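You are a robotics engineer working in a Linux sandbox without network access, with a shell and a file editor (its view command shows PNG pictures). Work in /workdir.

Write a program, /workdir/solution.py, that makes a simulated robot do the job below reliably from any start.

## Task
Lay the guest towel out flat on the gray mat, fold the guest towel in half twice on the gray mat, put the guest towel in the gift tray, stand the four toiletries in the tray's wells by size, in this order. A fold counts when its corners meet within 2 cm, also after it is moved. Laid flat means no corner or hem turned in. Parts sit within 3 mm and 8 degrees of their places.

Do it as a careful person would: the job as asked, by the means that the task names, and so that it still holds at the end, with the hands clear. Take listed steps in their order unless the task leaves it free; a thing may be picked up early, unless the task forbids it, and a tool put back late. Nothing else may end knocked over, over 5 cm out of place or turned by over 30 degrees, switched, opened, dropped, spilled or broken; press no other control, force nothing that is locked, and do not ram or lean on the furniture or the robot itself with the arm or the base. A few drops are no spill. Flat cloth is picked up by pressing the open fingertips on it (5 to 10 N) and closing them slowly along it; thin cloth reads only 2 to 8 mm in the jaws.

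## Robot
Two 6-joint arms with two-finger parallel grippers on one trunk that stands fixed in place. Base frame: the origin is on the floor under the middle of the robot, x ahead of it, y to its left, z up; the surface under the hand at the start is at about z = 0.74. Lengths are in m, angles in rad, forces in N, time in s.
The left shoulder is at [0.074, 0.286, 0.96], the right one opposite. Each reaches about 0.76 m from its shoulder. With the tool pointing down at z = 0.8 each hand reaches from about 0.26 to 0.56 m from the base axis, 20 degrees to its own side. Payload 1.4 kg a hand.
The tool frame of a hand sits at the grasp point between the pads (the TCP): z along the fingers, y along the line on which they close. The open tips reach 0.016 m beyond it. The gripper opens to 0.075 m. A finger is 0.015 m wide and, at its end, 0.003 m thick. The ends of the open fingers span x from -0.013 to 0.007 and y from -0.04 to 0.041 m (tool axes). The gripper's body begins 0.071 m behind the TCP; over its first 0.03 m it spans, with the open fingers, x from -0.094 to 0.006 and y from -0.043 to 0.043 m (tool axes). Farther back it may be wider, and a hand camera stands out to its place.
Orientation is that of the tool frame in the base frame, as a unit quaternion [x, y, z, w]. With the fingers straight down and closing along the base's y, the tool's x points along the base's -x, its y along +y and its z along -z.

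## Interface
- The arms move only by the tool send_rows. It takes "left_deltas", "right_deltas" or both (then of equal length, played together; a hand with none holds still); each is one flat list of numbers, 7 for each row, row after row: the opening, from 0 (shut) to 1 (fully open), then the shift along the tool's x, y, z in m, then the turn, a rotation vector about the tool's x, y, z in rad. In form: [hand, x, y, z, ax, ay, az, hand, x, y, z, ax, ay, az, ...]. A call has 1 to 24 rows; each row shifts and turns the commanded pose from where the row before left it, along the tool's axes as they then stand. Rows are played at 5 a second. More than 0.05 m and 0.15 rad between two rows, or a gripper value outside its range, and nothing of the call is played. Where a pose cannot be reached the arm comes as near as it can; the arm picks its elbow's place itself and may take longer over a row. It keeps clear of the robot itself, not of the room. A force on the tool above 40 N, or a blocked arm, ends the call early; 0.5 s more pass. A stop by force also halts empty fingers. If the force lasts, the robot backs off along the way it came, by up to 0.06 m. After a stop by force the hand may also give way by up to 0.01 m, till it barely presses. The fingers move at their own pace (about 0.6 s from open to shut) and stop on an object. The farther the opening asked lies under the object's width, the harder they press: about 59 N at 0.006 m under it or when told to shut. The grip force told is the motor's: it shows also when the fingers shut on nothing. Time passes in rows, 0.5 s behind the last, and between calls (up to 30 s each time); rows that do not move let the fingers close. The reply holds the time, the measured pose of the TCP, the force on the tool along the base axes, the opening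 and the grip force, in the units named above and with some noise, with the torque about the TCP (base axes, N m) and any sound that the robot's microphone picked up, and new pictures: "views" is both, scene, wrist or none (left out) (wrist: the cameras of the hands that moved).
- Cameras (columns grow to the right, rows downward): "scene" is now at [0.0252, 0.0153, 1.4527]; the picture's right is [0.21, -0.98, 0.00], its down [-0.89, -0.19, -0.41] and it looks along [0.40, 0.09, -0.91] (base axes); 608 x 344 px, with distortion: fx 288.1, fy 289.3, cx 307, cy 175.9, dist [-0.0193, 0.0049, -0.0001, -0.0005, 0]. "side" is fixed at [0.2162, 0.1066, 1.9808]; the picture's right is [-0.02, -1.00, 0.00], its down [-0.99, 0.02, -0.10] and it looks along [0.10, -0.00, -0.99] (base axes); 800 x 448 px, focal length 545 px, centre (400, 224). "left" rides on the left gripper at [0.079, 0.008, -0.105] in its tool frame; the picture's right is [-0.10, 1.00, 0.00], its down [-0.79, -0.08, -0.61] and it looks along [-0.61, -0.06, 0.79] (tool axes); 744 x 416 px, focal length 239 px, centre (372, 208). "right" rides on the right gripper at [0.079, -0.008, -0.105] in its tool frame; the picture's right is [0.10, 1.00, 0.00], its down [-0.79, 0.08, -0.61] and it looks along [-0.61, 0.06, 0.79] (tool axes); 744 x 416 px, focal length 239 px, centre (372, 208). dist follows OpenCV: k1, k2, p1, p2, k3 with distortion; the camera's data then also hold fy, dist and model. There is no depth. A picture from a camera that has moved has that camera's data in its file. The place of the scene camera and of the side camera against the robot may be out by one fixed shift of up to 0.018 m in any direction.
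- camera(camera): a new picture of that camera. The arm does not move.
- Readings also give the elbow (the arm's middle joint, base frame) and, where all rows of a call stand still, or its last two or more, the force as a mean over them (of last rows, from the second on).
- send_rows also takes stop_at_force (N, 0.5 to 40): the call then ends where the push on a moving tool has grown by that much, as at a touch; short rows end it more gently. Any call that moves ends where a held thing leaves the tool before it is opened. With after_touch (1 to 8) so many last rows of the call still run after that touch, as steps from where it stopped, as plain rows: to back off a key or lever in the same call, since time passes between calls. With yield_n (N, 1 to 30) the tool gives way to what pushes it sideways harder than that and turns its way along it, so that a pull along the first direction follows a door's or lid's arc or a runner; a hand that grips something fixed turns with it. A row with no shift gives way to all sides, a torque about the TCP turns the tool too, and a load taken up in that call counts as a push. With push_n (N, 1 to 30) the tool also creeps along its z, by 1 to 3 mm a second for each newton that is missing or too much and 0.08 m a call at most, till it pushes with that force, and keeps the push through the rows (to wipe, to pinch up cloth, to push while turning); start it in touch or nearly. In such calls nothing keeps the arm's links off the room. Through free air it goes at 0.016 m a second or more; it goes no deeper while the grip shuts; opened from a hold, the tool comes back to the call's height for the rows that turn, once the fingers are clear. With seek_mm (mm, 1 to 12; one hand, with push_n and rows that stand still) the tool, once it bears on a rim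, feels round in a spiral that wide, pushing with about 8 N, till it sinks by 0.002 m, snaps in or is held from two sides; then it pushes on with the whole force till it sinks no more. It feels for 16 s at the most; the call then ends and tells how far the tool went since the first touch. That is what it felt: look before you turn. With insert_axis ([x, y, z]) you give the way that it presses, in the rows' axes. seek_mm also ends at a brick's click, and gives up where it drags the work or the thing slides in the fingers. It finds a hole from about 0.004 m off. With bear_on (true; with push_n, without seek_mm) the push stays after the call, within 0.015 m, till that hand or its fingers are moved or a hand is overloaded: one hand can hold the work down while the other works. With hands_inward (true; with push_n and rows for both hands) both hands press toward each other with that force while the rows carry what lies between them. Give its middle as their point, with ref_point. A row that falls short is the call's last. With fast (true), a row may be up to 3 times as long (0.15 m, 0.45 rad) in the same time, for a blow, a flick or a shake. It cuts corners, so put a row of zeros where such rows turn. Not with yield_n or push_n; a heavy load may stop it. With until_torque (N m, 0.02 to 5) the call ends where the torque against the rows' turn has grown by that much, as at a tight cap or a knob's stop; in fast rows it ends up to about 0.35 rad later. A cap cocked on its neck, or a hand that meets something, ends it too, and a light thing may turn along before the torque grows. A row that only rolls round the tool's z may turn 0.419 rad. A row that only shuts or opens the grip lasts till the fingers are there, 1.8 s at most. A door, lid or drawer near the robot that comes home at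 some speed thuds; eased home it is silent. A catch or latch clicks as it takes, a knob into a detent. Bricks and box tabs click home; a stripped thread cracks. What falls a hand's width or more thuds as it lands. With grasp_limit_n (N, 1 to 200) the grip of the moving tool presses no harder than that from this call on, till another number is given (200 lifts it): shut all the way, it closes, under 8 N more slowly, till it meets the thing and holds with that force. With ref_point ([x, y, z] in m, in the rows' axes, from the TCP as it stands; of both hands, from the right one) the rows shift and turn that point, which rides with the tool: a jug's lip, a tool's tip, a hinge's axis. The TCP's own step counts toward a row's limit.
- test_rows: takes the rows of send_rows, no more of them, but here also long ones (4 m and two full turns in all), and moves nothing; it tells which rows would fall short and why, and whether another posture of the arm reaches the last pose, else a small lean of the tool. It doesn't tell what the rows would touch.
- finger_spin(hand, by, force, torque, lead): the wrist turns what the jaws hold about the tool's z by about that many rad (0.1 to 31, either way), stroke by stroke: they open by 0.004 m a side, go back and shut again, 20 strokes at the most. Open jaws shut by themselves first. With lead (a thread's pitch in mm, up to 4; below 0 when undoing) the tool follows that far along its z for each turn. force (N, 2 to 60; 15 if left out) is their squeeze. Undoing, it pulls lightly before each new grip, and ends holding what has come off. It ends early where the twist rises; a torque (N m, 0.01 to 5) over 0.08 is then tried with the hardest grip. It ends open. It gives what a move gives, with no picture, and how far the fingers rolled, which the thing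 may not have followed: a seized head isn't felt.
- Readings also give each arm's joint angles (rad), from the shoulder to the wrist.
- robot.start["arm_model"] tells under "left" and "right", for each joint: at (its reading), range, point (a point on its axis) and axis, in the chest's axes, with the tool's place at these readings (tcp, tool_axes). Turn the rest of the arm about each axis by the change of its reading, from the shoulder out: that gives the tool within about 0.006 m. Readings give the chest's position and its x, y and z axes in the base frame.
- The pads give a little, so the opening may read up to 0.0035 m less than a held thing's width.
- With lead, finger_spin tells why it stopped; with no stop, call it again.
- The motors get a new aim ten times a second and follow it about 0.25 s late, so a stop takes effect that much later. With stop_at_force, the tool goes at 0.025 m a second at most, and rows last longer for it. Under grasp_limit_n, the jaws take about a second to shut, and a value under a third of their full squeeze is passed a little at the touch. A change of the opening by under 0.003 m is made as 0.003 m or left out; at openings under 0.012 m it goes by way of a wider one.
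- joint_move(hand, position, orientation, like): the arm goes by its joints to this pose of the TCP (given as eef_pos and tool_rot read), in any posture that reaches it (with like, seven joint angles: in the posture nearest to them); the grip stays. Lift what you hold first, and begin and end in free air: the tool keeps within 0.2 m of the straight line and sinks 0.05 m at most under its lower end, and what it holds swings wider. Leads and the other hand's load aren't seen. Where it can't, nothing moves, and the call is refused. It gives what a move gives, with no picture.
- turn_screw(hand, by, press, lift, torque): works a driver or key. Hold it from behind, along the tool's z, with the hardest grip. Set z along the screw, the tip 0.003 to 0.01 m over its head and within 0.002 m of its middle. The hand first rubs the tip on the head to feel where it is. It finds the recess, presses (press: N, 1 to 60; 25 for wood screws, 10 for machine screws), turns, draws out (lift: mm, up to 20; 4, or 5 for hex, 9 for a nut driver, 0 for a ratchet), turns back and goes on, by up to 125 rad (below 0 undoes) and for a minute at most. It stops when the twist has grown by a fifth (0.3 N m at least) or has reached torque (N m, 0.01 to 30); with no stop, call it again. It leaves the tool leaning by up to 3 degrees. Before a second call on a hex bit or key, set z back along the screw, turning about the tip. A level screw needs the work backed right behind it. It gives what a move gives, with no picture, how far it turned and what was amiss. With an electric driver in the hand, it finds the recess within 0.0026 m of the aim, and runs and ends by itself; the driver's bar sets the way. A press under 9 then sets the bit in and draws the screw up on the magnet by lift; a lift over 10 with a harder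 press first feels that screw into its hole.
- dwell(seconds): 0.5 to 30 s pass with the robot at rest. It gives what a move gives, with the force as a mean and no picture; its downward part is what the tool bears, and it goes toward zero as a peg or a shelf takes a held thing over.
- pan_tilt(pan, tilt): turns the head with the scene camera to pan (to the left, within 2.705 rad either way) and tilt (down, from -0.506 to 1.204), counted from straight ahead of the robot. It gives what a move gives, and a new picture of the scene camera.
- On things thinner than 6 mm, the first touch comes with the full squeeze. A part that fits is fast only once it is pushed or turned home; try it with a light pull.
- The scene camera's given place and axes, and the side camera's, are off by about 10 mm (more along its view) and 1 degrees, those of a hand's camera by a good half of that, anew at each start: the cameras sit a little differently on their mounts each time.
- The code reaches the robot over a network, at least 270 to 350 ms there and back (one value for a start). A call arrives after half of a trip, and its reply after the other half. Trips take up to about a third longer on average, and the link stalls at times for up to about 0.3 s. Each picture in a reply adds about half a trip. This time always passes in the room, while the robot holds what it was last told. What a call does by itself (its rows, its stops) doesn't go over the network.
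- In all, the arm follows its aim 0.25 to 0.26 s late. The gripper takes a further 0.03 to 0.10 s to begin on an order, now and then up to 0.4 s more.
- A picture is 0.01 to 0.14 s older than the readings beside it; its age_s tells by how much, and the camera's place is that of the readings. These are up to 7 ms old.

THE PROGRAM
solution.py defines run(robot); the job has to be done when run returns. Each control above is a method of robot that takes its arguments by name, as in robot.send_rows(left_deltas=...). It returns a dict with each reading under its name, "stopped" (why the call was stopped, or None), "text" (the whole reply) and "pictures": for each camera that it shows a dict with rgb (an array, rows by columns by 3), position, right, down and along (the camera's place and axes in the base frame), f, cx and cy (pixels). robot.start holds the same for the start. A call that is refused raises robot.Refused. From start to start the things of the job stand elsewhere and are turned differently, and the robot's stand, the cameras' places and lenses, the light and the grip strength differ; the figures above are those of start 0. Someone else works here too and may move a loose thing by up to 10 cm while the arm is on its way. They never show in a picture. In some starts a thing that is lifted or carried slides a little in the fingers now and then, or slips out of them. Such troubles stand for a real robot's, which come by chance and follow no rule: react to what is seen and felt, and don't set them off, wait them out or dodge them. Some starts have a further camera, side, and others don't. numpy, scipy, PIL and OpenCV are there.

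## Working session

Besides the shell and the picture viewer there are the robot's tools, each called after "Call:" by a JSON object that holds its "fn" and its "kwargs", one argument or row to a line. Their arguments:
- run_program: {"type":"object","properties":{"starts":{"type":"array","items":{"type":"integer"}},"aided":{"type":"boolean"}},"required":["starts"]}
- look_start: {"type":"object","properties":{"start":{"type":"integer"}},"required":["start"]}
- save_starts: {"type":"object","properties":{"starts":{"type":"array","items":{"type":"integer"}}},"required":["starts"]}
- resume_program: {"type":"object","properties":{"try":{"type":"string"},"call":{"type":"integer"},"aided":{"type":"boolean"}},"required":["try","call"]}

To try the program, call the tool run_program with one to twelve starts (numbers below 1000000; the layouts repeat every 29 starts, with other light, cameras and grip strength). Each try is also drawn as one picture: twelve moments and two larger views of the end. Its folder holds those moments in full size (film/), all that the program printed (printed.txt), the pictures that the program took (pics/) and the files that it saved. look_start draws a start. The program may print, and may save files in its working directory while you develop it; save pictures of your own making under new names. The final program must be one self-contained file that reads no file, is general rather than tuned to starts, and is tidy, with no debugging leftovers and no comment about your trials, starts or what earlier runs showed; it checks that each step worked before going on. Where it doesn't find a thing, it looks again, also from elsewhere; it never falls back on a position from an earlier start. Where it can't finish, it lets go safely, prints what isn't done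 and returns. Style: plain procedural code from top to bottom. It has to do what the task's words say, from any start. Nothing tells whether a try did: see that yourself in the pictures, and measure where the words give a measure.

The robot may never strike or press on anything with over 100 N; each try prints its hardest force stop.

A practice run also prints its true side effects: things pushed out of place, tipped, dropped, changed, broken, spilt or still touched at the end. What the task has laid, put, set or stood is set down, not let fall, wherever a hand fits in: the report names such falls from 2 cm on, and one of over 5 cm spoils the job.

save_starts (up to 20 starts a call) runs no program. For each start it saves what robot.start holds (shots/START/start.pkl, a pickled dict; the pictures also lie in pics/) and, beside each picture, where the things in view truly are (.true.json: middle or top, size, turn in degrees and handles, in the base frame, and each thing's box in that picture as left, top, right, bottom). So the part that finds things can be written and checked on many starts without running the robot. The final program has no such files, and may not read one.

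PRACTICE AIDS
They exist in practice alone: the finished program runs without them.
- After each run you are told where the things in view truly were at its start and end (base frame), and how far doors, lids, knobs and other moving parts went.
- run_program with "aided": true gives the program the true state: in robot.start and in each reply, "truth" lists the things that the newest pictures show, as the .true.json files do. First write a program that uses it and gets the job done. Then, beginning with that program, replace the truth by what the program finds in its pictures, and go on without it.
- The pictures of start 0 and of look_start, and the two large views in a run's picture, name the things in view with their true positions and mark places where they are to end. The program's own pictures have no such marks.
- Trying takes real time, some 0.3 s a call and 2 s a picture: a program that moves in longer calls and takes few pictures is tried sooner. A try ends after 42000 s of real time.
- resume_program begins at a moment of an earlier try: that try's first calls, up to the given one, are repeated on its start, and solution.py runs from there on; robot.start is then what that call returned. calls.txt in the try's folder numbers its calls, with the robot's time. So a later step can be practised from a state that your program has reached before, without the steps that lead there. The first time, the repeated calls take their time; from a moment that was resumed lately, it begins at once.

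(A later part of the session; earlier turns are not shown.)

```bash
cd /workdir; cat src/i_fold.py; cat src/x15.py
```

```text
# ---------------------------------------------------------------- folding

POISE = 0.028


def laid_on(corner, target, inward, outward, side, inset, flap, layers, floor):
    """A grip as it lays its corner on a target near the corner below; so much cloth unrolls from the fingers."""
    end = landing(target - outward * inset, inward, side, flap, layers, floor)
    return {**end, "corner": corner, "outward": outward}


def turned_over(grip, corner, outward, inset, flap):
    """The grip as it lays its edge, turned over, on a corner that lies below."""
    end = laid_on(corner, corner, -grip["inward"], outward, -grip["side"], inset, flap, grip["layers"], MAT_TOP + grip["rise"])
    return {**end, "tilt": grip["tilt"], "jaw": grip["jaw"] + 0.015}


def follow_edge(hand, end):
    """Shift an edge's place with the hem below it, as the slanted hand's camera has just seen that."""
    corner = edge_near(seen(hand), end["corner"], -end["inward"], end["outward"], MAT_TOP + 0.003)
    log("edge", end["corner"], corner, fingertip(hand))
    tw("hover")
    if corner is not None:
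        end.update(spot=end["spot"] + corner - end["corner"], corner=corner)


def follow_corners(ends, limit):
    """Shift the edges' places with the corners below them, as the hand cameras have just seen these."""
    for hand, end in ends.items():
        level = end["floor"] + 0.5 * (end["floor"] - ground(end["spot"])) - 0.002
        corner = corner_near(seen(hand), end["corner"], -end["inward"], end["outward"], level)
        log("far", hand, end["corner"], corner, (fingertip(hand)[:2] - (end["corner"] if corner is None else corner)) @ end["inward"], fingertip(hand)[2] - MAT_TOP)
        if corner is not None and length(corner - end["corner"]) < limit:
            end.update(spot=end["spot"] + corner - end["corner"], corner=corner)
    tw("hover")


def lay_on(ends, stops, brush, first=0.05, rounds=3):
    """Line the held edges up with the corners below while the layers still slide on each other, then set them straight down."""
    follow_corners(ends, first)
    for hand, end in ends.items():
        fit_turn(hand, end)
    for stop in stops:
        if not carry({h: [hover(end, *stop)] * 3 for h, end in ends.items()}, 0.015, "wrist"):
            return False
        follow_corners(ends, 0.018)
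    move({h: [clamp_step(end, 0.0, UP * POISE, 3)] for h, end in ends.items()})
    for k in range(rounds):
        goals = {h: clamp_step(end, 0.0, UP * POISE)[:2] for h, end in ends.items()}
        off = {h: goal for h, goal in goals.items() if not k or length(goal[0] - measured(h)[0]) > 0.003}
        if not off or not correct(off, "wrist"):
            break
        follow_corners({h: ends[h] for h in off}, 0.018)
    set_down(ends, POISE, brush)
    return True


def first_fold(rim):
    """Lift the near hem, which draws the far one within reach, and lay it on that."""
    near_left, near_right, far_right, far_left = corners_of(rim)
    along = unit(near_left - near_right)
    ahead, grips, ends = -left_of(along), {}, {}

    def track_of(grip):
        return [hover(grip, *stop) for stop in ((0.0, 0.03, 0.3), (-0.02, 0.15, 0.2), (0.0, 0.11, 0.0), (0.04, 0.075, -0.3))]
    for hand, corner in (("right", near_right), ("left", near_left)):
        grips[hand] = clamp(corner - SIDE[hand] * along * V["inset"], ahead, -1, play=0.15)
        steady_tilt(hand, grips[hand], track_of)
    if not take(grips, rim) or not carry({h: track_of(grip) + track_of(grip)[-1:] for h, grip in grips.items()}, 0.025, "wrist"):
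        return False
    for hand, grip in grips.items():
        outward = SIDE[hand] * along
        ends[hand] = turned_over(grip, grip["spot"] + ahead * 0.135 + outward * V["inset"], outward, V["inset"] - 0.003 - SIDE[hand] * V["pre"][hand], V["flap1"][hand])
    return lay_on(ends, ((0.034, 0.042, 0.3), (0.006, 0.058, 0.1)), 0.035)


def slant_for(hand, end, height, slope, most, jaw):
    """The largest cant with which a hand can set an edge down and slip out from under it."""
    cants = np.arange(most, 0.25, -0.05)
    tip, (yaw, _, tilt) = hover(end, 0.0, height, 0.0)
    axes = grip_axes(np.column_stack([np.full(len(cants), yaw), end["side"] * cants, np.full(len(cants), tilt)]))
    lack = sum(shortfall(hand, tip + at(-end["inward"], slope) * out, axes, jaw) for out in (0.0, 0.5 * end["depth"], end["depth"] + 0.015))
    return cants[lack.argmin()]


def second_fold(rim):
    """Lay the strip's left end on its right one. The fingers roll over with it, so that its two layers stay together."""
    _, near_moves, moves, stays = corners_of(rim)[[1, 0, 3, 2]]
    along = unit(stays - moves)
    grip = clamp(moves + unit(near_moves - moves) * V["from2"], along, -1, V["depth2"], 2, play=0.15)
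    flap = V["depth2"] - 0.01
    radius, high = (length(stays - moves) - grip["depth"] - flap) / 2, LONG / 2 - grip["depth"] + V["high2"]

    def track_of(grip):
        arc = ((0.7, 0.4), (1.1, 0.2), (1.5, 0.0), (1.85, -0.2), (2.15, -0.35))
        return [hover(grip, 0.012, 0.035, 0.5)] + [hover(grip, radius * (1 - np.cos(a)), high * np.sin(a), cant) for a, cant in arc]
    log("fold2", steady_tilt("left", grip, track_of))
    track = track_of(grip)
    if not take({"left": grip}, rim, V["squeeze"]) or not carry({"left": track + track[-1:]}, 0.025, "wrist"):
        return False
    end = turned_over(grip, stays, left_of(along), V["from2"] - 0.003 - V["across2"], flap)
    follow_corners({"left": end}, 0.08)
    end["turn"] = np.array([grip["turn"][0], grip["turn"][1], 0.0])
    cant = slant_for("left", end, 0.016, 0.15, V["cant2"], V["jaw2"])
    if not carry({"left": [hover(end, 0.025, 0.075, 0.45)] * 2}, 0.015, "wrist"):
        return False
    follow_corners({"left": end}, 0.03)
    if not carry({"left": [hover(end, 0.004, 0.045, cant)] * 2}, 0.015, "wrist"):
        return False
    follow_edge("left", end)
    cant = slant_for("left", end, 0.016, 0.15, cant, V["jaw2"])
    move({"left": [air_step("left", *hover(end, 0.0, 0.027, cant), rows=3)]})
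    for k in range(3):
        goal = air_step("left", *hover(end, 0.0, 0.027, cant))[:2]
        if k and length(goal[0] - measured("left")[0]) < 0.003 or not correct({"left": goal}, "wrist"):
            break
        follow_edge("left", end)
    tw("held2")
    slip_out("left", end, 0.011, 0.15, V["jaw2"])
    return True


def packet_grip(make, pose, half, side, **rest):
    """A grip on the folded towel's open end; its frame's x runs to that end, and the corners lie to the left."""
    askew, inset, depth = V["how"][:3]
    grip = make(from_frame(half - [0, inset], pose), -ray(pose[2] + askew), side, depth, 4, play=0.1, **rest)
    if grip["kind"] == "clamp" and grip["floor"] > MAT_TOP:
        grip["jaw"] = depth + 0.008
    return {**grip, "pose": pose, "hang": (2 * half - [0, inset]) @ ray(askew) - depth - 0.01}


def laying_packet(end):
    track = laying(end, end["hang"], V["drag"])
    if end.get("cant"):
        track = track[:2] + [hover(end, end["hang"] + V["drag"] - 0.08, end["hang"] - 0.05, 0.7 * end["cant"]), hover(end, 0.0, 0.03, end["cant"])]
    return track


def strain(hand, grip):
    """What a grip on all layers costs a hand: it holds them best upright, within easy reach."""
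    out = grip["spot"] - arm_base(hand)
    return fit_turn(hand, grip) + 3 * abs(grip["turn"][1]) + 3 * max(length(out) - 0.42, 0) + 0.1 * abs(wrap(grip["yaw"] - heading(out)))


def plan_carry(pose, half, goals, floor):
    """The cheapest way to take the folded towel from a pose to one of the goals: its cost, the hand, and the two grips."""
    plans = []
    for hand in V["hands"]:
        for side in (1, -1):
            grip = packet_grip(clamp, pose, half, side, floor=ground(pose[:2]))
            cost = strain(hand, grip)
            for goal in goals if cost < 10 else []:
                end = packet_grip(landing, goal, half, side, floor=floor)
                plans.append((cost + steady_tilt(hand, end, laying_packet) + strain(hand, end), hand, grip, end))
    return min(plans, key=lambda plan: plan[0], default=(np.inf, None, None, None))


def tray_poses(half):
    """The two ways in which the folded towel can lie in the tray's compartment, with the spare length at its open end."""
    lies = state["tray"][2] + np.array([0.5, -0.5]) * np.pi
    return [np.append(from_frame(COMPARTMENT, state["tray"]) - ray(lie) * np.clip(0.107 - half[0], 0, 0.015), lie) for lie in lies]


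def handy_pose(pose, half):
    """A pose on the mat to which the folded towel can be carried, and from which it goes best into the tray."""
    options = []
    for hand in HANDS:
        for side in (1, -1):
            ends = [packet_grip(landing, goal, half, side, floor=FLOOR) for goal in tray_poses(half)]
            options.append((min(strain(hand, end) for end in ends), hand, side))
    _, hand, side = min(options)
    log("tray hands", options)
    options = []
    for turned in V["way"] * np.array([0.5, 0.65, 0.8, 0.95]) * np.pi:
        for spot in plan_grid(0.04, (0.09, -0.14), (0.18, 0.15)).reshape(-1, 2):
            goal = np.append(from_frame(spot, state["place"]), state["place"][2] + turned)
            corners = from_frame(box_points([*-half, 0], [*half, 0], (5, 5, 1))[:, :2], goal)
            if room_around(corners).min() > 0.035 and box_distance(in_frame(corners, state["mat"]), MAT).max() < -0.01:
                grip = packet_grip(clamp, goal, half, side)
                stretch = max(length(grip["spot"] - arm_base(h)) for h in (hand, "left"))
                options.append((3 * max(stretch - 0.4, 0.33 - stretch, 0) + 0.1 * abs(wrap(goal[2] - pose[2])) + 0.5 * length(goal[:2] - pose[:2]), goal, grip))
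    found = [(cost + strain(hand, grip), goal) for cost, goal, grip in sorted(options, key=lambda option: option[0])[:12]]
    log("handy", [(round(float(c), 2), g) for c, g in found[:4]])
    return min(found, key=lambda option: option[0], default=(0, pose))[1]


def carry_packet(rim, hand, grip, end):
    """Hang the folded towel up by all its layers at its open end, and lay it down as the end grip tells."""
    log("carry", hand, grip["side"], grip["turn"], end["turn"], end["pose"])
    if not take({hand: grip}, rim, V["squeeze"]):
        return False
    tw("nipped")
    if V["how"][3] == "slip":
        end["turn"][2] = 0.0
        end["cant"] = slant_for(hand, end, 0.022, 0.45, V["cant3"], V["jaw3"])
    track, hang = laying_packet(end), end["hang"]
    top, wish = track[0]
    passed = np.linspace(grip["spot"] + grip["inward"] * 0.8 * hang, top[:2], 20)
    under = [solid[3] for solid in state["solids"].values() if box_distance(in_frame(passed, solid[0]), solid[1]).min() < 0.13]
    high = max(max(under + [MAT_TOP]) + hang + 0.04, top[2])
    lift = [hover(grip, *stop) for stop in ((0.005, 0.04, 0.6), (0.25 * hang, 0.7 * hang, 0.4), (0.7 * hang, hang + 0.02, 0.2), (0.8 * hang, high - grip["floor"], 0.0))]
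    if not carry({hand: lift}, 0.03):
        return False
    first = aimed_angles(hand)
    places = sweep(hand, aimed_tip(hand), at(top, high), 4)
    if not carry({hand: [(place, first + (unwound(hand, top, wish) - first) * k / 4) for k, place in enumerate(places)]}, 0.04):
        return False
    if not carry({hand: track[:1] * 4}, 0.03, DEV_BOTH):
        return False
    tw("over4")
    if not carry({hand: track}, 0.022):
        return False
    if V["how"][3] == "slip":
        settle({hand: air_step(hand, *track[-1])[:2]}, 0.004, 1)
        slip_out(hand, end, 0.013, 0.45, V["jaw3"])
        return True
    end["kind"] = "clamp"
    move({hand: [clamp_step(end, 0.0, UP * 0.012, 3)]})
    settle({hand: clamp_step(end, 0.0, UP * 0.012)[:2]}, 0.003, 1)
    set_down({hand: end}, 0.012, V["brush3"])
    return True

DEV_VIEWS,DEV_SCENE,DEV_BOTH=None,None,'wrist'
def now(): return state['reply']['time_s']
def fake(): return 'fake' in os.getcwd()
def after(tag,z):
    park(HANDS); rim,shown=towel_outline(z); return rim,tw(tag)
def look_packet(tag,heading_,order,tray=False):
    rim,c=after(tag,0.772 if tray else 0.757); pose,half=packet_pose(rim,heading_); log('packet',pose,half)
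    return rim,pose,half,c[order][:,:2]
def peek_packet(pose,half,tray,hands=HANDS):
    e,h=ray(pose[2]),left_of(ray(pose[2])); z=(FLOOR if tray else MAT_TOP)+0.014; m=from_frame(half-0.01,pose); used=None
    for name,a,b,up in [('top',0.02,0.02,0.16),('diag',0.06,0.06,0.13)]:
        opts=[(peek_pose(k,at(m+e*a+h*b,z+up+more),at(m,z)),k,more) for k in hands for more in (0,0.03) if length(m-arm_base(k))<0.68 and used in (None,k)]
        (goal,cost),k,more=min(opts,key=lambda o:o[0][1]+20*o[2]+2*length(m-arm_base(o[1])))
        log('peek',name,k,more,round(cost,2),goal[1])
        if cost<3: used=k; travel({k:goal},JAW,'wrist'); tw(name+'4')
def span(c): return length(c[:,None]-c).max()
HOWS=[(0.0,0.027,0.05,'slip'),(0.6,0.005,0.062,'pin'),(0.0,0.045,0.05,'slip'),(0.0,0.027,0.05,'pin'),(0.6,0.005,0.062,'slip'),(0.3,0.015,0.062,'slip')]
def run(robot):
    global V,DEV_VIEWS
    n=startno(); robot=Spy(robot); begin(robot); v=n//29%12; state['late']=620
    V=dict(way=-1,cant2=0.9,pre=dict(left=0.0,right=0.0),squeeze=12,from2=0.027,cant3=0.75,jaw2=0.022,jaw3=0.036,hands=['left'],
           inset=0.02,flap1=dict(left=0.040,right=0.039),across2=-0.003,drag=0.01,brush3=0.0,end=700)
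    if fake(): survey(); truth_solids()
    else: log('survey',look_around(),state.get('mat'),state.get('tray'),true_thing('gift tray'),state['solids'].get('board'),true_thing('black prep board'))
    state['place']=work_place(); log('place',state['place']); k=v
    for cycle in range(3):
        V.update(depth2=(0.035,0.05,0.05)[(v+cycle)%3],high2=(-0.025,0.005)[(v//3+cycle)%2]); log(V)
        state['fine']=False; DEV_VIEWS=None; state['robot'].robot_reset=True
        if now()>V['end']-170: return
        rim=lay_flat()
        if rim is None: return
        log('FLAT'); DEV_VIEWS='wrist'
        if not first_fold(rim): log('MISS'); let_go(); continue
        rim,c=after('fold1',0.749); y=np.argsort(c[:,1]); R=y[:2][np.argsort(c[y[:2],2])]; L=y[2:][np.argsort(c[y[2:],2])]; order=[L[0],L[1],R[1],R[0]][::-1]
        if fake(): order=[3,3,2,2]
        if not second_fold(rim): log('MISS'); let_go(); continue
        state['expect']=None; state['fine']=True
        rim,pose,half,c=look_packet('fold2',-np.pi/2,order); peek_packet(pose,half,False,['left'])
        for op in range(5):
            if now()>V['end'] and not fake() or span(c)>0.05 and not fake(): break
            V['how']=HOWS[k%6]; k+=1; log('how',V['how'])
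            goal=np.append(from_frame([0.115,0.02],state['place']),state['place'][2]-np.pi/2-0.25-0.8*V['how'][0])
            cost,hand,grip,end=plan_carry(pose,half,[goal],MAT_TOP); log('op mat',cost)
            if cost>1.5:
                state['expect']=goal; log('op slide',goal)
                slide('left',pose[:2],goal[:2]-pose[:2],wrap(goal[2]-pose[2]))
                rim,pose,half,c=look_packet('after slide',goal[2],order); log('lies',pose-goal)
                cost,hand,grip,end=plan_carry(pose,half,[goal],MAT_TOP); log('op mat',cost)
            if cost>12: break
            if not carry_packet(rim,hand,grip,end): log('MISS'); let_go(); end=grip
            state['expect']=end['pose']
            rim,pose,half,c=look_packet('after mat',end['pose'][2],order); log('lies',in_frame(pose,end['pose']),wrap(pose[2]-end['pose'][2]))
            if span(c)>0.06 and not fake(): break
            pat('left',from_frame(half-[0.032,0.034],pose),pose[2],0.775)
            peek_packet(pose,half,False,['left'])
            rim,pose,half,c=look_packet('after pat',pose[2],order)
        if fake(): return
```

```bash
cd /workdir; cat src/b_move.py src/g_towel.py src/dev.py src/l_main.py
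```

```text
# ---------------------------------------------------------------- moving

def reading(hand, reply=None):
    reply = reply or state["reply"]
    return np.array(reply[hand + "_eef_pos"]), Rotation.from_quat(reply[hand + "_tool_rot"]).as_matrix()


def measured(hand):
    return true_pose(hand, *reading(hand))


def fingertip(hand):
    p, R = measured(hand)
    return p + R[:, 2] * TIP


def grip_width(hand):
    return state["reply"][hand + "_grip_width"]


def begin(robot):
    state.clear()
    state.update(robot=robot, reply=robot.start, head=np.zeros(6), cast={}, solids={}, things={})
    state["error"] = {h: np.zeros(13) for h in HANDS}
    state["mount"] = {h: np.zeros(3) for h in HANDS}
    state["sent"] = {h: reading(h) for h in HANDS}
    state["aim"] = {h: reading(h) for h in HANDS}
    state["jaw"] = {h: min(grip_width(h), JAW) for h in HANDS}


def step(p=None, R=None, jaw=None, rows=1):
    """One leg of a path; what is left out stays as it was."""
    return p, R, jaw, rows


def move(paths, speed=0.045, views=None, **options):
    """Play paths of equally many legs, one for each hand that moves; speed is in m a row.

    Returns whether they were played to their end."""
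    fast = speed > 0.045
    spin = 0.33 if fast else 0.125
    poses = {h: [(*state["aim"][h], state["jaw"][h])] for h in paths}
    for legs in zip(*paths.values()):
        ends, count = {}, 1
        for hand, (p, R, jaw, rows) in zip(paths, legs):
            p0, R0, jaw0 = poses[hand][-1]
            shift = np.zeros(3) if p is None else np.asarray(p, float) - p0
            twist = np.zeros(3) if R is None else turn_vector(R0.T @ R)
            ends[hand] = shift, twist, 0.0 if jaw is None else jaw - jaw0
            count = max(count, rows, int(np.ceil(max(length(shift) / speed, length(twist) / spin) - 1e-6)))
        for hand, (shift, twist, widen) in ends.items():
            p0, R0, jaw0 = poses[hand][-1]
            poses[hand] += [(p0 + shift * t, R0 @ turn(twist * t), jaw0 + widen * t)
                            for t in np.arange(1, count + 1) / count]
    total, first, misses = len(next(iter(poses.values()))) - 1, 0, 0
    while first < total:
        last = min(first + 24, total)
        call, sent = dict(options), {}
        for hand, track in poses.items():
            rows, sent[hand] = [], [state["sent"][hand]]
            for before, (p, R, jaw) in zip(track[first:last], track[first + 1:last + 1]):
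                p0, R0 = sent[hand][-1]
                still = length(p - before[0]) < 1e-9 and np.abs(R - before[1]).max() < 1e-9
                p1, R1 = (p0, R0) if still else reading_for(hand, p, R)
                shift, twist = R0.T @ (p1 - p0), turn_vector(R0.T @ R1) * (not still)
                scale = 1 / max(1, length(shift) / (0.149 if fast else 0.0495), length(twist) / (0.44 if fast else 0.148))
                rows += [np.clip(jaw / JAW, 0, 1), *shift * scale, *twist * scale]
                sent[hand].append((p0 + R0 @ shift * scale, R0 @ turn(twist * scale)))
            call[hand + "_deltas"] = [float(v) for v in rows]
        if fast:
            call["fast"] = True
        if views and last == total:
            call["views"] = views
        reply = state["reply"] = state["robot"].send_rows(**call)
        short = {h: int(row) for h, row in re.findall(r"(left|right) hand out of reach.*?row (\d+)", reply["text"])}
        played = min(short.values(), default=last - first)
        for hand, track in poses.items():
            state["sent"][hand] = sent[hand][played]
            state["aim"][hand], state["jaw"][hand] = track[first + played][:2], track[first + played][2]
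            p, R = reading(hand)
            astray = length(p - sent[hand][played][0]) > (0.05 if state["jaw"][hand] == 0 else 0.03)
            if reply["stopped"] or hand in short or "push_n" in options or astray:
                row = np.argmin([length(q - p) + 0.1 * length(turn_vector(R.T @ Q)) - 1e-6 * k
                                 for k, (q, Q) in enumerate(sent[hand])])
                state["sent"][hand] = p, R if hand in short or reply["stopped"] else sent[hand][row][1]
                state["aim"][hand] = true_pose(hand, *state["sent"][hand])
                if reply["stopped"]:
                    state["jaw"][hand] = track[first + max(row, 1)][2]
        first, misses = first + max(played, 1), misses + bool(short)
        if reply["stopped"] or misses > 8:
            return False
    return all(length(state["aim"][h][0] - track[-1][0]) < 0.015 for h, track in poses.items()) or not short


def correct(goals, views=None, gain=1.0):
    """Aim the soft arms past their goals (position and axes) by what they miss.

    Each joint comes to rest from the same side every time, so that its friction repeats."""
    paths = {}
    for hand, (p, R) in goals.items():
        (now_p, now_R), (aim_p, aim_R) = measured(hand), state["aim"][hand]
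        shift, twist = p - now_p, turn_vector(R @ now_R.T)
        aim_p = aim_p + shift * min(gain, 0.04 / max(length(shift), 1e-9))
        aim_R = turn(twist * min(0.8 * gain, 0.15 / max(length(twist), 1e-9))) @ aim_R
        back = true_pose(hand, aim_p, aim_R, np.array([1, -1, -1, 1, -1, 1, 0, 0, 0, 0]) * 0.012)
        paths[hand] = [step(*back, rows=2), step(), step(aim_p, aim_R, rows=2), step(rows=3)]
    return move(paths, views=views)


def settle(goals, within=0.002, tries=2):
    for _ in range(tries):
        off = {h: (p, R) for h, (p, R) in goals.items()
               if length(p - measured(h)[0]) > within or length(turn_vector(R @ measured(h)[1].T)) > 0.025}
        if not off or not correct(off):
            break

# ---------------------------------------------------------------- seeing the towel

LONG, SHORT, CLOTH_TOP = 0.376, 0.258, 0.745


def cloth(view):
    glare = (view["rgb"][..., 2] > 245) * (view["yellow"] < -0.04)
    return ramp(np.maximum(-view["yellow"], 2.6 * view["red"] * glare), 0.12, 0.22) * (view["red"] > -0.05) * ~view["hidden"]


def outline(view, centre, size, cell, z=CLOTH_TOP):
    """The rim of the largest patch of cloth around a place, anticlockwise, and which of its points are really seen."""
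    grid = plan_grid(cell, centre - size, centre + size)
    pixels = project(view, at(grid, z))
    mask = grown(grown(sample(cloth(view), pixels) > 0.5, 1), -1)
    rims = cv2.findContours(mask.astype(np.uint8), cv2.RETR_EXTERNAL, cv2.CHAIN_APPROX_NONE)[0]
    rim = max(rims, key=cv2.contourArea)[:, 0, ::-1] if rims else []
    if len(rim) * cell < 0.08:
        return None, None
    blind = sample(view["hidden"], pixels, 1.0) > 0
    blind[[0, -1]] = blind[:, [0, -1]] = True
    points, shown = grid[rim[:, 0], rim[:, 1]], ~grown(blind, 3)[rim[:, 0], rim[:, 1]]
    run = np.append(0, np.cumsum(length(np.roll(points, -1, 0) - points)))
    even = np.searchsorted(run, np.arange(0, run[-1], 0.002)) % len(points)
    points, shown = points[even], shown[even]
    return (points, shown) if area(points) > 0 else (points[::-1], shown[::-1])


def area(rim):
    return 0.5 * (left_of(rim) * np.roll(rim, -1, 0)).sum()


def tips(rim, shown):
    """The rim's pointed places: where, their angle, and which way the rim runs on from them and back."""
    span = min(16, len(rim) // 5)
    ahead, behind = unit(np.roll(rim, -span, 0) - rim), unit(np.roll(rim, span, 0) - rim)
    angle = np.arctan2((left_of(ahead) * behind).sum(1), (ahead * behind).sum(1)) % (2 * np.pi)
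    sharpest = (angle == ndimage.minimum_filter1d(angle, span, mode="wrap")) & (angle < 2.3) & shown
    found = []
    for k in np.nonzero(sharpest)[0]:
        around = np.roll(rim, span + 2 - k, 0)[:2 * span + 5]
        on, back = unit(around[-3:].mean(0) - around[span + 5:span + 8].mean(0)), unit(around[:3].mean(0) - around[span - 3:span].mean(0))
        nose = around[span - 3:span + 8]
        found.append(dict(at=nose[np.argmin(nose @ (on + back))], angle=angle[k], index=k, on=on, back=back))
    return found


def towel_outline(z=CLOTH_TOP):
    return outline(look("scene"), state["mat"][:2], 0.6, 0.002, z)


def drift(view, rim, spot, size, z=CLOTH_TOP):
    """How far a hand camera sees the cloth around a spot shifted from this rim; None where they don't match."""
    near, shown = outline(view, spot, size + 0.03, 0.0015, z)
    near = [] if near is None else near[shown & (length(near - spot) < size)]
    if len(near) < 15:
        return None
    tree, shift = cKDTree(np.vstack([rim, (rim + np.roll(rim, 1, 0)) / 2])), np.zeros(2)
    for cell, blur in ((0.003, 0.005), (0.0005, 0.003)):
        shifts = shift + plan_grid(cell, [-6 * cell] * 2, [6.5 * cell] * 2).reshape(-1, 2)
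        match = np.exp(-0.5 * (tree.query(near - shifts[:, None])[0] / blur) ** 2).mean(1)
        shift = shifts[np.argmax(match - (length(shifts) / 0.05) ** 2)]
    return shift if match.max() > 0.35 else None


def bow(rim, a, b):
    """How far the rim strays from the straight line between two of its points."""
    first, last = (np.argmin(length(rim - p)) for p in (a, b))
    between = np.roll(rim, -first, 0)[:(last - first) % len(rim) + 1]
    return np.abs((between - a) @ left_of(unit(b - a))).max()


def corners_of(rim):
    """Where the sides of a four-sided rim meet: near left, near right, far right, far left."""
    angle = wrap(np.radians(cv2.minAreaRect(rim.astype(np.float32))[2]), np.pi / 2)
    corners = []
    for k in np.argmax(rim @ ray(angle + np.pi * np.array([0.75, 1.25, 1.75, 0.25])).T, 0):
        around = np.roll(rim, -k, 0)
        sides = [cv2.fitLine(part.astype(np.float32), cv2.DIST_L2, 0, 1e-4, 1e-4)[:, 0] for part in (around[7:35], around[-34:-6])]
        normals = np.array([left_of(side[:2]) for side in sides])
        square = abs(np.linalg.det(normals)) > 0.7
        corners.append(np.linalg.solve(normals, [n @ side[2:] for n, side in zip(normals, sides)]) if square else rim[k])
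    return np.array(corners, float)


def unevenness(rim, shown, size):
    """How far the rim is from a rectangle of this size (ahead, sideways); 1 is the limit."""
    corners = corners_of(rim)
    after = np.roll(corners, -1, 0)
    sides = length(after - corners) - np.tile(size[::-1] - 0.007, 2)
    diagonals = length(corners[:2] - corners[2:]) - length(size - 0.007)
    cut = cKDTree(rim).query(corners)[0]
    bows = [bow(rim, a, b) for a, b in zip(corners, after)]
    return np.array([np.abs(sides).max() / 0.015, np.abs(diagonals).max() / 0.018, cut.max() / 0.0088, max(bows) / 0.016, 2.0 * (~shown).any()])


def corner_near(view, guess, ahead, outward, z):
    """Where a hand camera sees the corner that points ahead and outward, near a guess; None if it doesn't."""
    rim, shown = outline(view, guess, 0.09, 0.0015, z)
    if rim is None or not shown.any():
        return None
    a, b = ((rim[shown] - guess) @ np.column_stack([ahead, outward])).T
    tip = np.argmax(a + 0.6 * b)
    hem = a[(np.abs(b - b[tip] + 0.025) < 0.017) & (np.abs(a - a[tip]) < 0.012)]
    side = b[(np.abs(a - a[tip] + 0.017) < 0.01) & (np.abs(b - b[tip]) < 0.01)]
    return guess + ahead * np.median(hem) + outward * np.median(side) if min(len(hem), len(side)) > 3 else None


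def edge_near(view, guess, ahead, outward, z):
    """Like corner_near, for a corner that is hidden: by the hem that runs up to it."""
    rim, shown = outline(view, guess - outward * 0.04, 0.09, 0.0015, z)
    a, b = ((rim[shown] - guess) @ np.column_stack([ahead, outward])).T if rim is not None else np.zeros((2, 0))
    on = (np.abs(a) < 0.035) & (np.abs(b + 0.047) < 0.035)
    if on.sum() < 12:
        return None
    a, b = a[on], b[on]
    slope = ((a - a.mean()) * (b - b.mean())).sum() / (((b - b.mean()) ** 2).sum() + 0.002)
    return guess + ahead * np.median(a - slope * b)


def packet_pose(rim, expected):
    """The middle and heading of a four-sided rim, the heading nearest to an expected one, and half its length and width."""
    angle = expected + wrap(np.radians(cv2.minAreaRect(rim.astype(np.float32))[2]) - expected, np.pi / 2)
    low, high = np.percentile(in_frame(rim, np.array([0.0, 0.0, angle])), [2, 98], axis=0)
    return np.append(from_frame((low + high) / 2, np.array([0.0, 0.0, angle])), angle), (high - low) / 2

# ---- DEV
import os, pickle, time as _time
np.set_printoptions(precision=4,suppress=True,linewidth=200)
def startno(): return int(os.getcwd().split('start')[-1].split('_')[0])
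def log(*a):
    with open('log.txt','a') as f: print(f"[{state['reply']['time_s']:.0f}]" if state else '',*a,file=f)
class Spy:
    def __init__(s,robot):
        os.makedirs('pics',exist_ok=True); s.r=robot; s.start=robot.start; s.Refused=robot.Refused; s.seen=set(os.listdir('pics')); s.n=0; s.t0=_time.time(); s.truth=robot.start.get('truth'); s.known={}; s.note(s.truth)
        s.rec('start',{},robot.start,sorted(f for f in s.seen if f.endswith('png')))
    def note(s,t):
        for th in (t if isinstance(t,list) else t['things']) if t else []:
            if 'centre' in th: s.known[th['name']]=th
    def rec(s,name,kw,r,files):
        d={k:v for k,v in r.items() if k!='pictures'}
        d['pictures']={c:{k:v for k,v in p.items() if k!='rgb'} for c,p in (r.get('pictures') or {}).items()}
        with open('trace.pkl','ab') as f: pickle.dump(dict(n=s.n,call=name,kw=kw,reply=d,files=files,real=_time.time()-s.t0,aim=dict(state.get('aim',{})),mount=dict(state.get('mount',{})),st={k:state.get(k) for k in ('error','head','cast','mat','mount','tray','solids','things')}),f)
    def __getattr__(s,name):
        fn=getattr(s.r,name)
        def call(**kw):
            r=fn(**kw); s.n+=1
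            now=set(os.listdir('pics')); files=sorted(f for f in now-s.seen if f.endswith('png')); s.seen=now
            s.rec(name,kw,r,files)
            if r.get('truth'): s.truth=r['truth']; s.note(s.truth)
            hs=[h for h in HANDS if h+'_deltas' in kw]
            with open('log.txt','a') as f:
                print(f"  #{s.n} t={r.get('time_s')} real={_time.time()-s.t0:.0f} {name}",{k:(len(v)//7 if 'deltas' in k else v) for k,v in kw.items()},
                  *[f"{h[0]} {r[h+'_eef_pos']} F{r[h+'_ft_force']} w{r[h+'_grip_width']} g{r[h+'_finger_force']}" for h in hs if h+'_eef_pos' in r],(r.get('stopped') or '')[:90],['NOTE '+l[:170] for l in r['text'].split('\n') if 'out of reach' in l or 'leant' in l or 'sound' in l or 'thud' in l] or '',files,file=f)
            return r
        return call
def true_thing(name): return state['robot'].known.get(name)
def tw(tag=''):
    T=true_thing('guest towel')
    if T is None: log(tag,'no towel'); return state.get('T')
    c=np.array(T['own_corners']); state['T']=c
    log(tag,'TOWEL',c.tolist(),'open',T['lies_open'],'top',T['top_z'],'edges',np.round(np.linalg.norm(c-np.roll(c,-1,0),axis=1),3),'diag',np.round(np.linalg.norm(c[:2]-c[2:],axis=1),3))
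    return c
def truth_solids():
    t,b=true_thing('gift tray'),true_thing('black prep board')
    if t: state['tray']=np.array([*t['centre'][:2],np.radians(t['yaw'])]); state['solids'].update(tray_solids(state['tray']))
    state['solids']['board']=(np.array([*b['centre'][:2],np.radians(b['yaw']+90)]) if b else state['mat']+[-0.01,-0.28,0],BOARD_HALF,0,BOARD_TOP)
    for k in ['hand cream pot','bath salts tube','rose oil vial','balm stick']:
        t=true_thing(k)
        if t: state['solids'][k]=(np.array([*t['centre'][:2],0]),np.zeros(2),max(t['size'][:2])/2,t['foot_top_z'][1])
def next_job():
    import json,fcntl
    with open('/workdir/tmp/queue.json','r+') as f:
        fcntl.flock(f,fcntl.LOCK_EX); q=json.load(f); job=q.pop(0); f.seek(0); f.truncate(); json.dump(q,f)
    return job
def restore(run):
    t=state['reply']['time_s']; tr=[]
    with open(f'/workdir/runs/{run}/trace.pkl','rb') as f:
        while True:
            try: tr.append(pickle.load(f))
            except EOFError: break
    k=min(range(len(tr)-1),key=lambda k:abs((tr[k]['reply'].get('time_s') or -9)-t))
    state.update({a:b for a,b in tr[k+1]['st'].items() if b is not None}); state['aim']=tr[k+1]['aim']
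    state['sent']={h:reading_for(h,*state['aim'][h]) for h in HANDS}
    state['jaw']={h:(0.0 if grip_width(h)<0.015 else min(grip_width(h),JAW)) for h in HANDS}
    for e in tr[:k+1]: state['robot'].note(e['reply'].get('truth'))
    log('restored',run,tr[k]['n'],t,tr[k]['reply']['time_s'])
def play(legs,**k):
    return move({h:[l[h] for l in legs] for h in legs[0]},**k)
NAMES={'pot':'hand cream pot','tube':'bath salts tube','vial':'rose oil vial','balm':'balm stick'}
def off_truth(name,foot,axes):
    t=true_thing(NAMES[name])
    return 'no truth' if t is None else f"off {np.round((foot+axes[:,2]*TOILETRIES[name][4]/2-t['centre'])*1000,1)} tilt {np.degrees(np.arccos(min(axes[2,2],1))):.0f}/{t['tilt']}"
def truth_in_well(name):
    t,y=true_thing(NAMES[name]),true_thing('gift tray')
    if t is None or y is None: return 'no truth'
    return f"TRUE {np.round((t['centre'][:2]-from_frame([WELL_LINE,WELLS[name][0]],np.array([*y['centre'][:2],np.radians(y['yaw'])])))*1000,1)} z {t['foot_top_z'][0]} tilt {t['tilt']}"
def true_pair(a,b):
    if state.get('T') is None: return '??'
    return ''.join('ABCD'[d.argmin()] if d.min()<0.02 else '-' for d in [length(state['T'][:,:2]-p) for p in (a,b)])
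def dev_late(): return state['reply']['time_s']>state.get('late',1e9)


# ---------------------------------------------------------------- the job

def look_around():
    """Learn how the robot stands, and where mat, tray, board and toiletries are; returns whether all of them showed."""
    if not any(survey() and state["tray"] is not None for _ in range(3)):
        return False
    note_tray(state["tray"])
    for view in other_views():
        board = find_board(view, state["tray"])
        if board is not None:
            state["solids"]["board"] = board, BOARD_HALF, 0.0, BOARD_TOP
            break
    take_stock(set())
    return True
```

```bash
cd /workdir; cat tools/ops.py; cat tools/f2b.py; ls runs | tail -15
```

```text
# ops.py RUN : corner offsets (cm; along = toward the open end, across = toward the hems) after each fold / carry
import sys,re,glob,numpy as np
for d in sorted(glob.glob(f'/workdir/runs/{sys.argv[1]}_*')):
    out=[]; order=None; w=''; way=-1 if "'way': -1" in open(d+'/log.txt').read() else 1
    for l in open(d+'/log.txt'):
        if l.startswith('  #'): continue
        if re.match(r"\[\d+\] \{",l): V=eval(l[l.index('{'):]); out.append(l.split()[0]+str({k:V.get(k) for k in sys.argv[2:]}))
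        m=re.match(r"\[\d+\] how (.*)",l)
        if m: w+=' '+m[1].replace(' ','')
        m=re.match(r'\[(\d+)\] closed \w+ \[.*?\] ([\d.]+)',l)
        if m: w+=' w%.1f'%(1000*float(m[2]))
        m=re.match(r'\[\d+\] slip \[.*?\] \[(.*?)\]',l)
        if m: w+=' cant%.2f'%abs(float(m[1].split()[1]))
        if 'FLAT' in l: w=''
        if 'MISS' in l and order is not None: out.append('   MISS'+w); w=''
        m=re.match(r'\[(\d+)\] (fold1|fold2|after (?!slide)\w+) TOWEL (\[\[.*?\]\]) open \S+ top (\S+)',l)
        if not m: continue
        c=np.array(eval(m[3]))*100
        if m[2]=='fold1':
            y=np.argsort(c[:,1]); R=y[:2][np.argsort(c[y[:2],2])]; L=y[2:][np.argsort(c[y[2:],2])]; order=[L[0],L[1],R[1],R[0]][::way]; c=c[order]
            al=(c[0]-c[3])[:2]; al/=np.linalg.norm(al); hd=np.arctan2(al[1],al[0]); M=np.array([al,[way*al[1],-way*al[0]]]).T
            out.append('   %3s fold1 stays(%+.1f %+.1f) moves(%+.1f %+.1f) top %.1f'%(m[1],*(c[1]-c[0])[:2]@M,*(c[2]-c[3])[:2]@M,float(m[4])*100-74.1)+w); w=''; continue
        c=c[order]; rest=open(d+'/log.txt').read().split(l)[-1]; p=re.match(r'\[\d+\] packet \[(.*?)\]',re.sub(r'  #.*\n','',rest))
        if p and m[2]!='held2': hd=float(p[1].split()[2])
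        al=np.array([np.cos(hd),np.sin(hd)]); o=(c-c[0])[:,:2]@np.array([al,[way*al[1],-way*al[0]]]).T; D=np.linalg.norm(o[:,None]-o,axis=-1)
        out.append('   %3s %-10s al %+.1f %+.1f %+.1f  ac %+.1f %+.1f %+.1f  z %s gap %.1f span %.1f top %.1f'%(m[1],m[2],*o[1:,0],*o[1:,1],np.round(c[:,2]-c[:,2].min(),1),o[2,0]-o[3,0],D.max(),float(m[4])*100-74.1)+w); w=''
    print(d[-9:],*[o+'\n' for o in out],end='\n' if not out else '')
import sys,re,glob,numpy as np
np.set_printoptions(precision=1,suppress=True,sign='+')
A=lambda s:np.array([float(x) for x in s.split()])*100
for d in sorted(glob.glob(f'/workdir/runs/{sys.argv[1]}_*')):
    t=open(d+'/log.txt').read()
    if 'fold2 TOWEL' not in t: continue
    way=-1 if "'way': -1" in t else 1
    t=t[t.index('fold1 TOWEL'):t.index('fold2 TOWEL')+400]; L=[l for l in t.split('\n') if not l.startswith('  #')]
    c=np.array(eval(re.search(r'(\[\[.*?\]\])',L[0])[1]))*100; y=np.argsort(c[:,1]); R=y[:2][np.argsort(c[y[:2],2])]; Lf=y[2:][np.argsort(c[y[2:],2])]; order=[Lf[0],Lf[1],R[1],R[0]][::way]; c0=c[order][0]
    S=np.array([[0,1],[way,0],[0,0]]); print(d[-9:],re.search("'draw': [\d.]+",open(d+'/log.txt').read())[0],'(along,across)'); seen=None
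    for l in L[1:]:
        m=re.match(r'\[\d+\] (far left|edge) \[(.*?)\] (None|\[.*?\])',l)
        if m: seen=m[1][:4],(None if m[3]=='None' else np.append(A(m[3][1:-1]),0)),np.append(A(m[2]),0)
        m=re.match(r'\[(\d+)\] (hover|opened|fold2) TOWEL (\[\[.*?\]\]) open \S+ top (\S+)',l)
        if m:
            c=np.array(eval(m[3]))[order]*100
            print('   ',m[1],m[2][:5],'L1 moved',(c[0]-c0)@S,'L3',(c[2]-c[0])@S,'L4',(c[3]-c[0])@S,'top %.1f'%(float(m[4])*100-74.1),*((seen[0],'guess',(seen[2]-c[0])@S,'seen',None if seen[1] is None else (seen[1]-c[0])@S) if seen else ())); seen=None
        m=re.match(r'\[\d+\] slip \[(.*?)\] \[(.*?)\]',l)
        if m: print('        slip',A(m[1]),A(m[2])/100)
028_start2016
028_start2048
028_start2061
029_start2088
029_start2119
029_start2149
029_start2180
029_start2211
029_start2241
029_start2271
029_start2302
029_start2334
029_start2365
029_start2395
029_start2426
```

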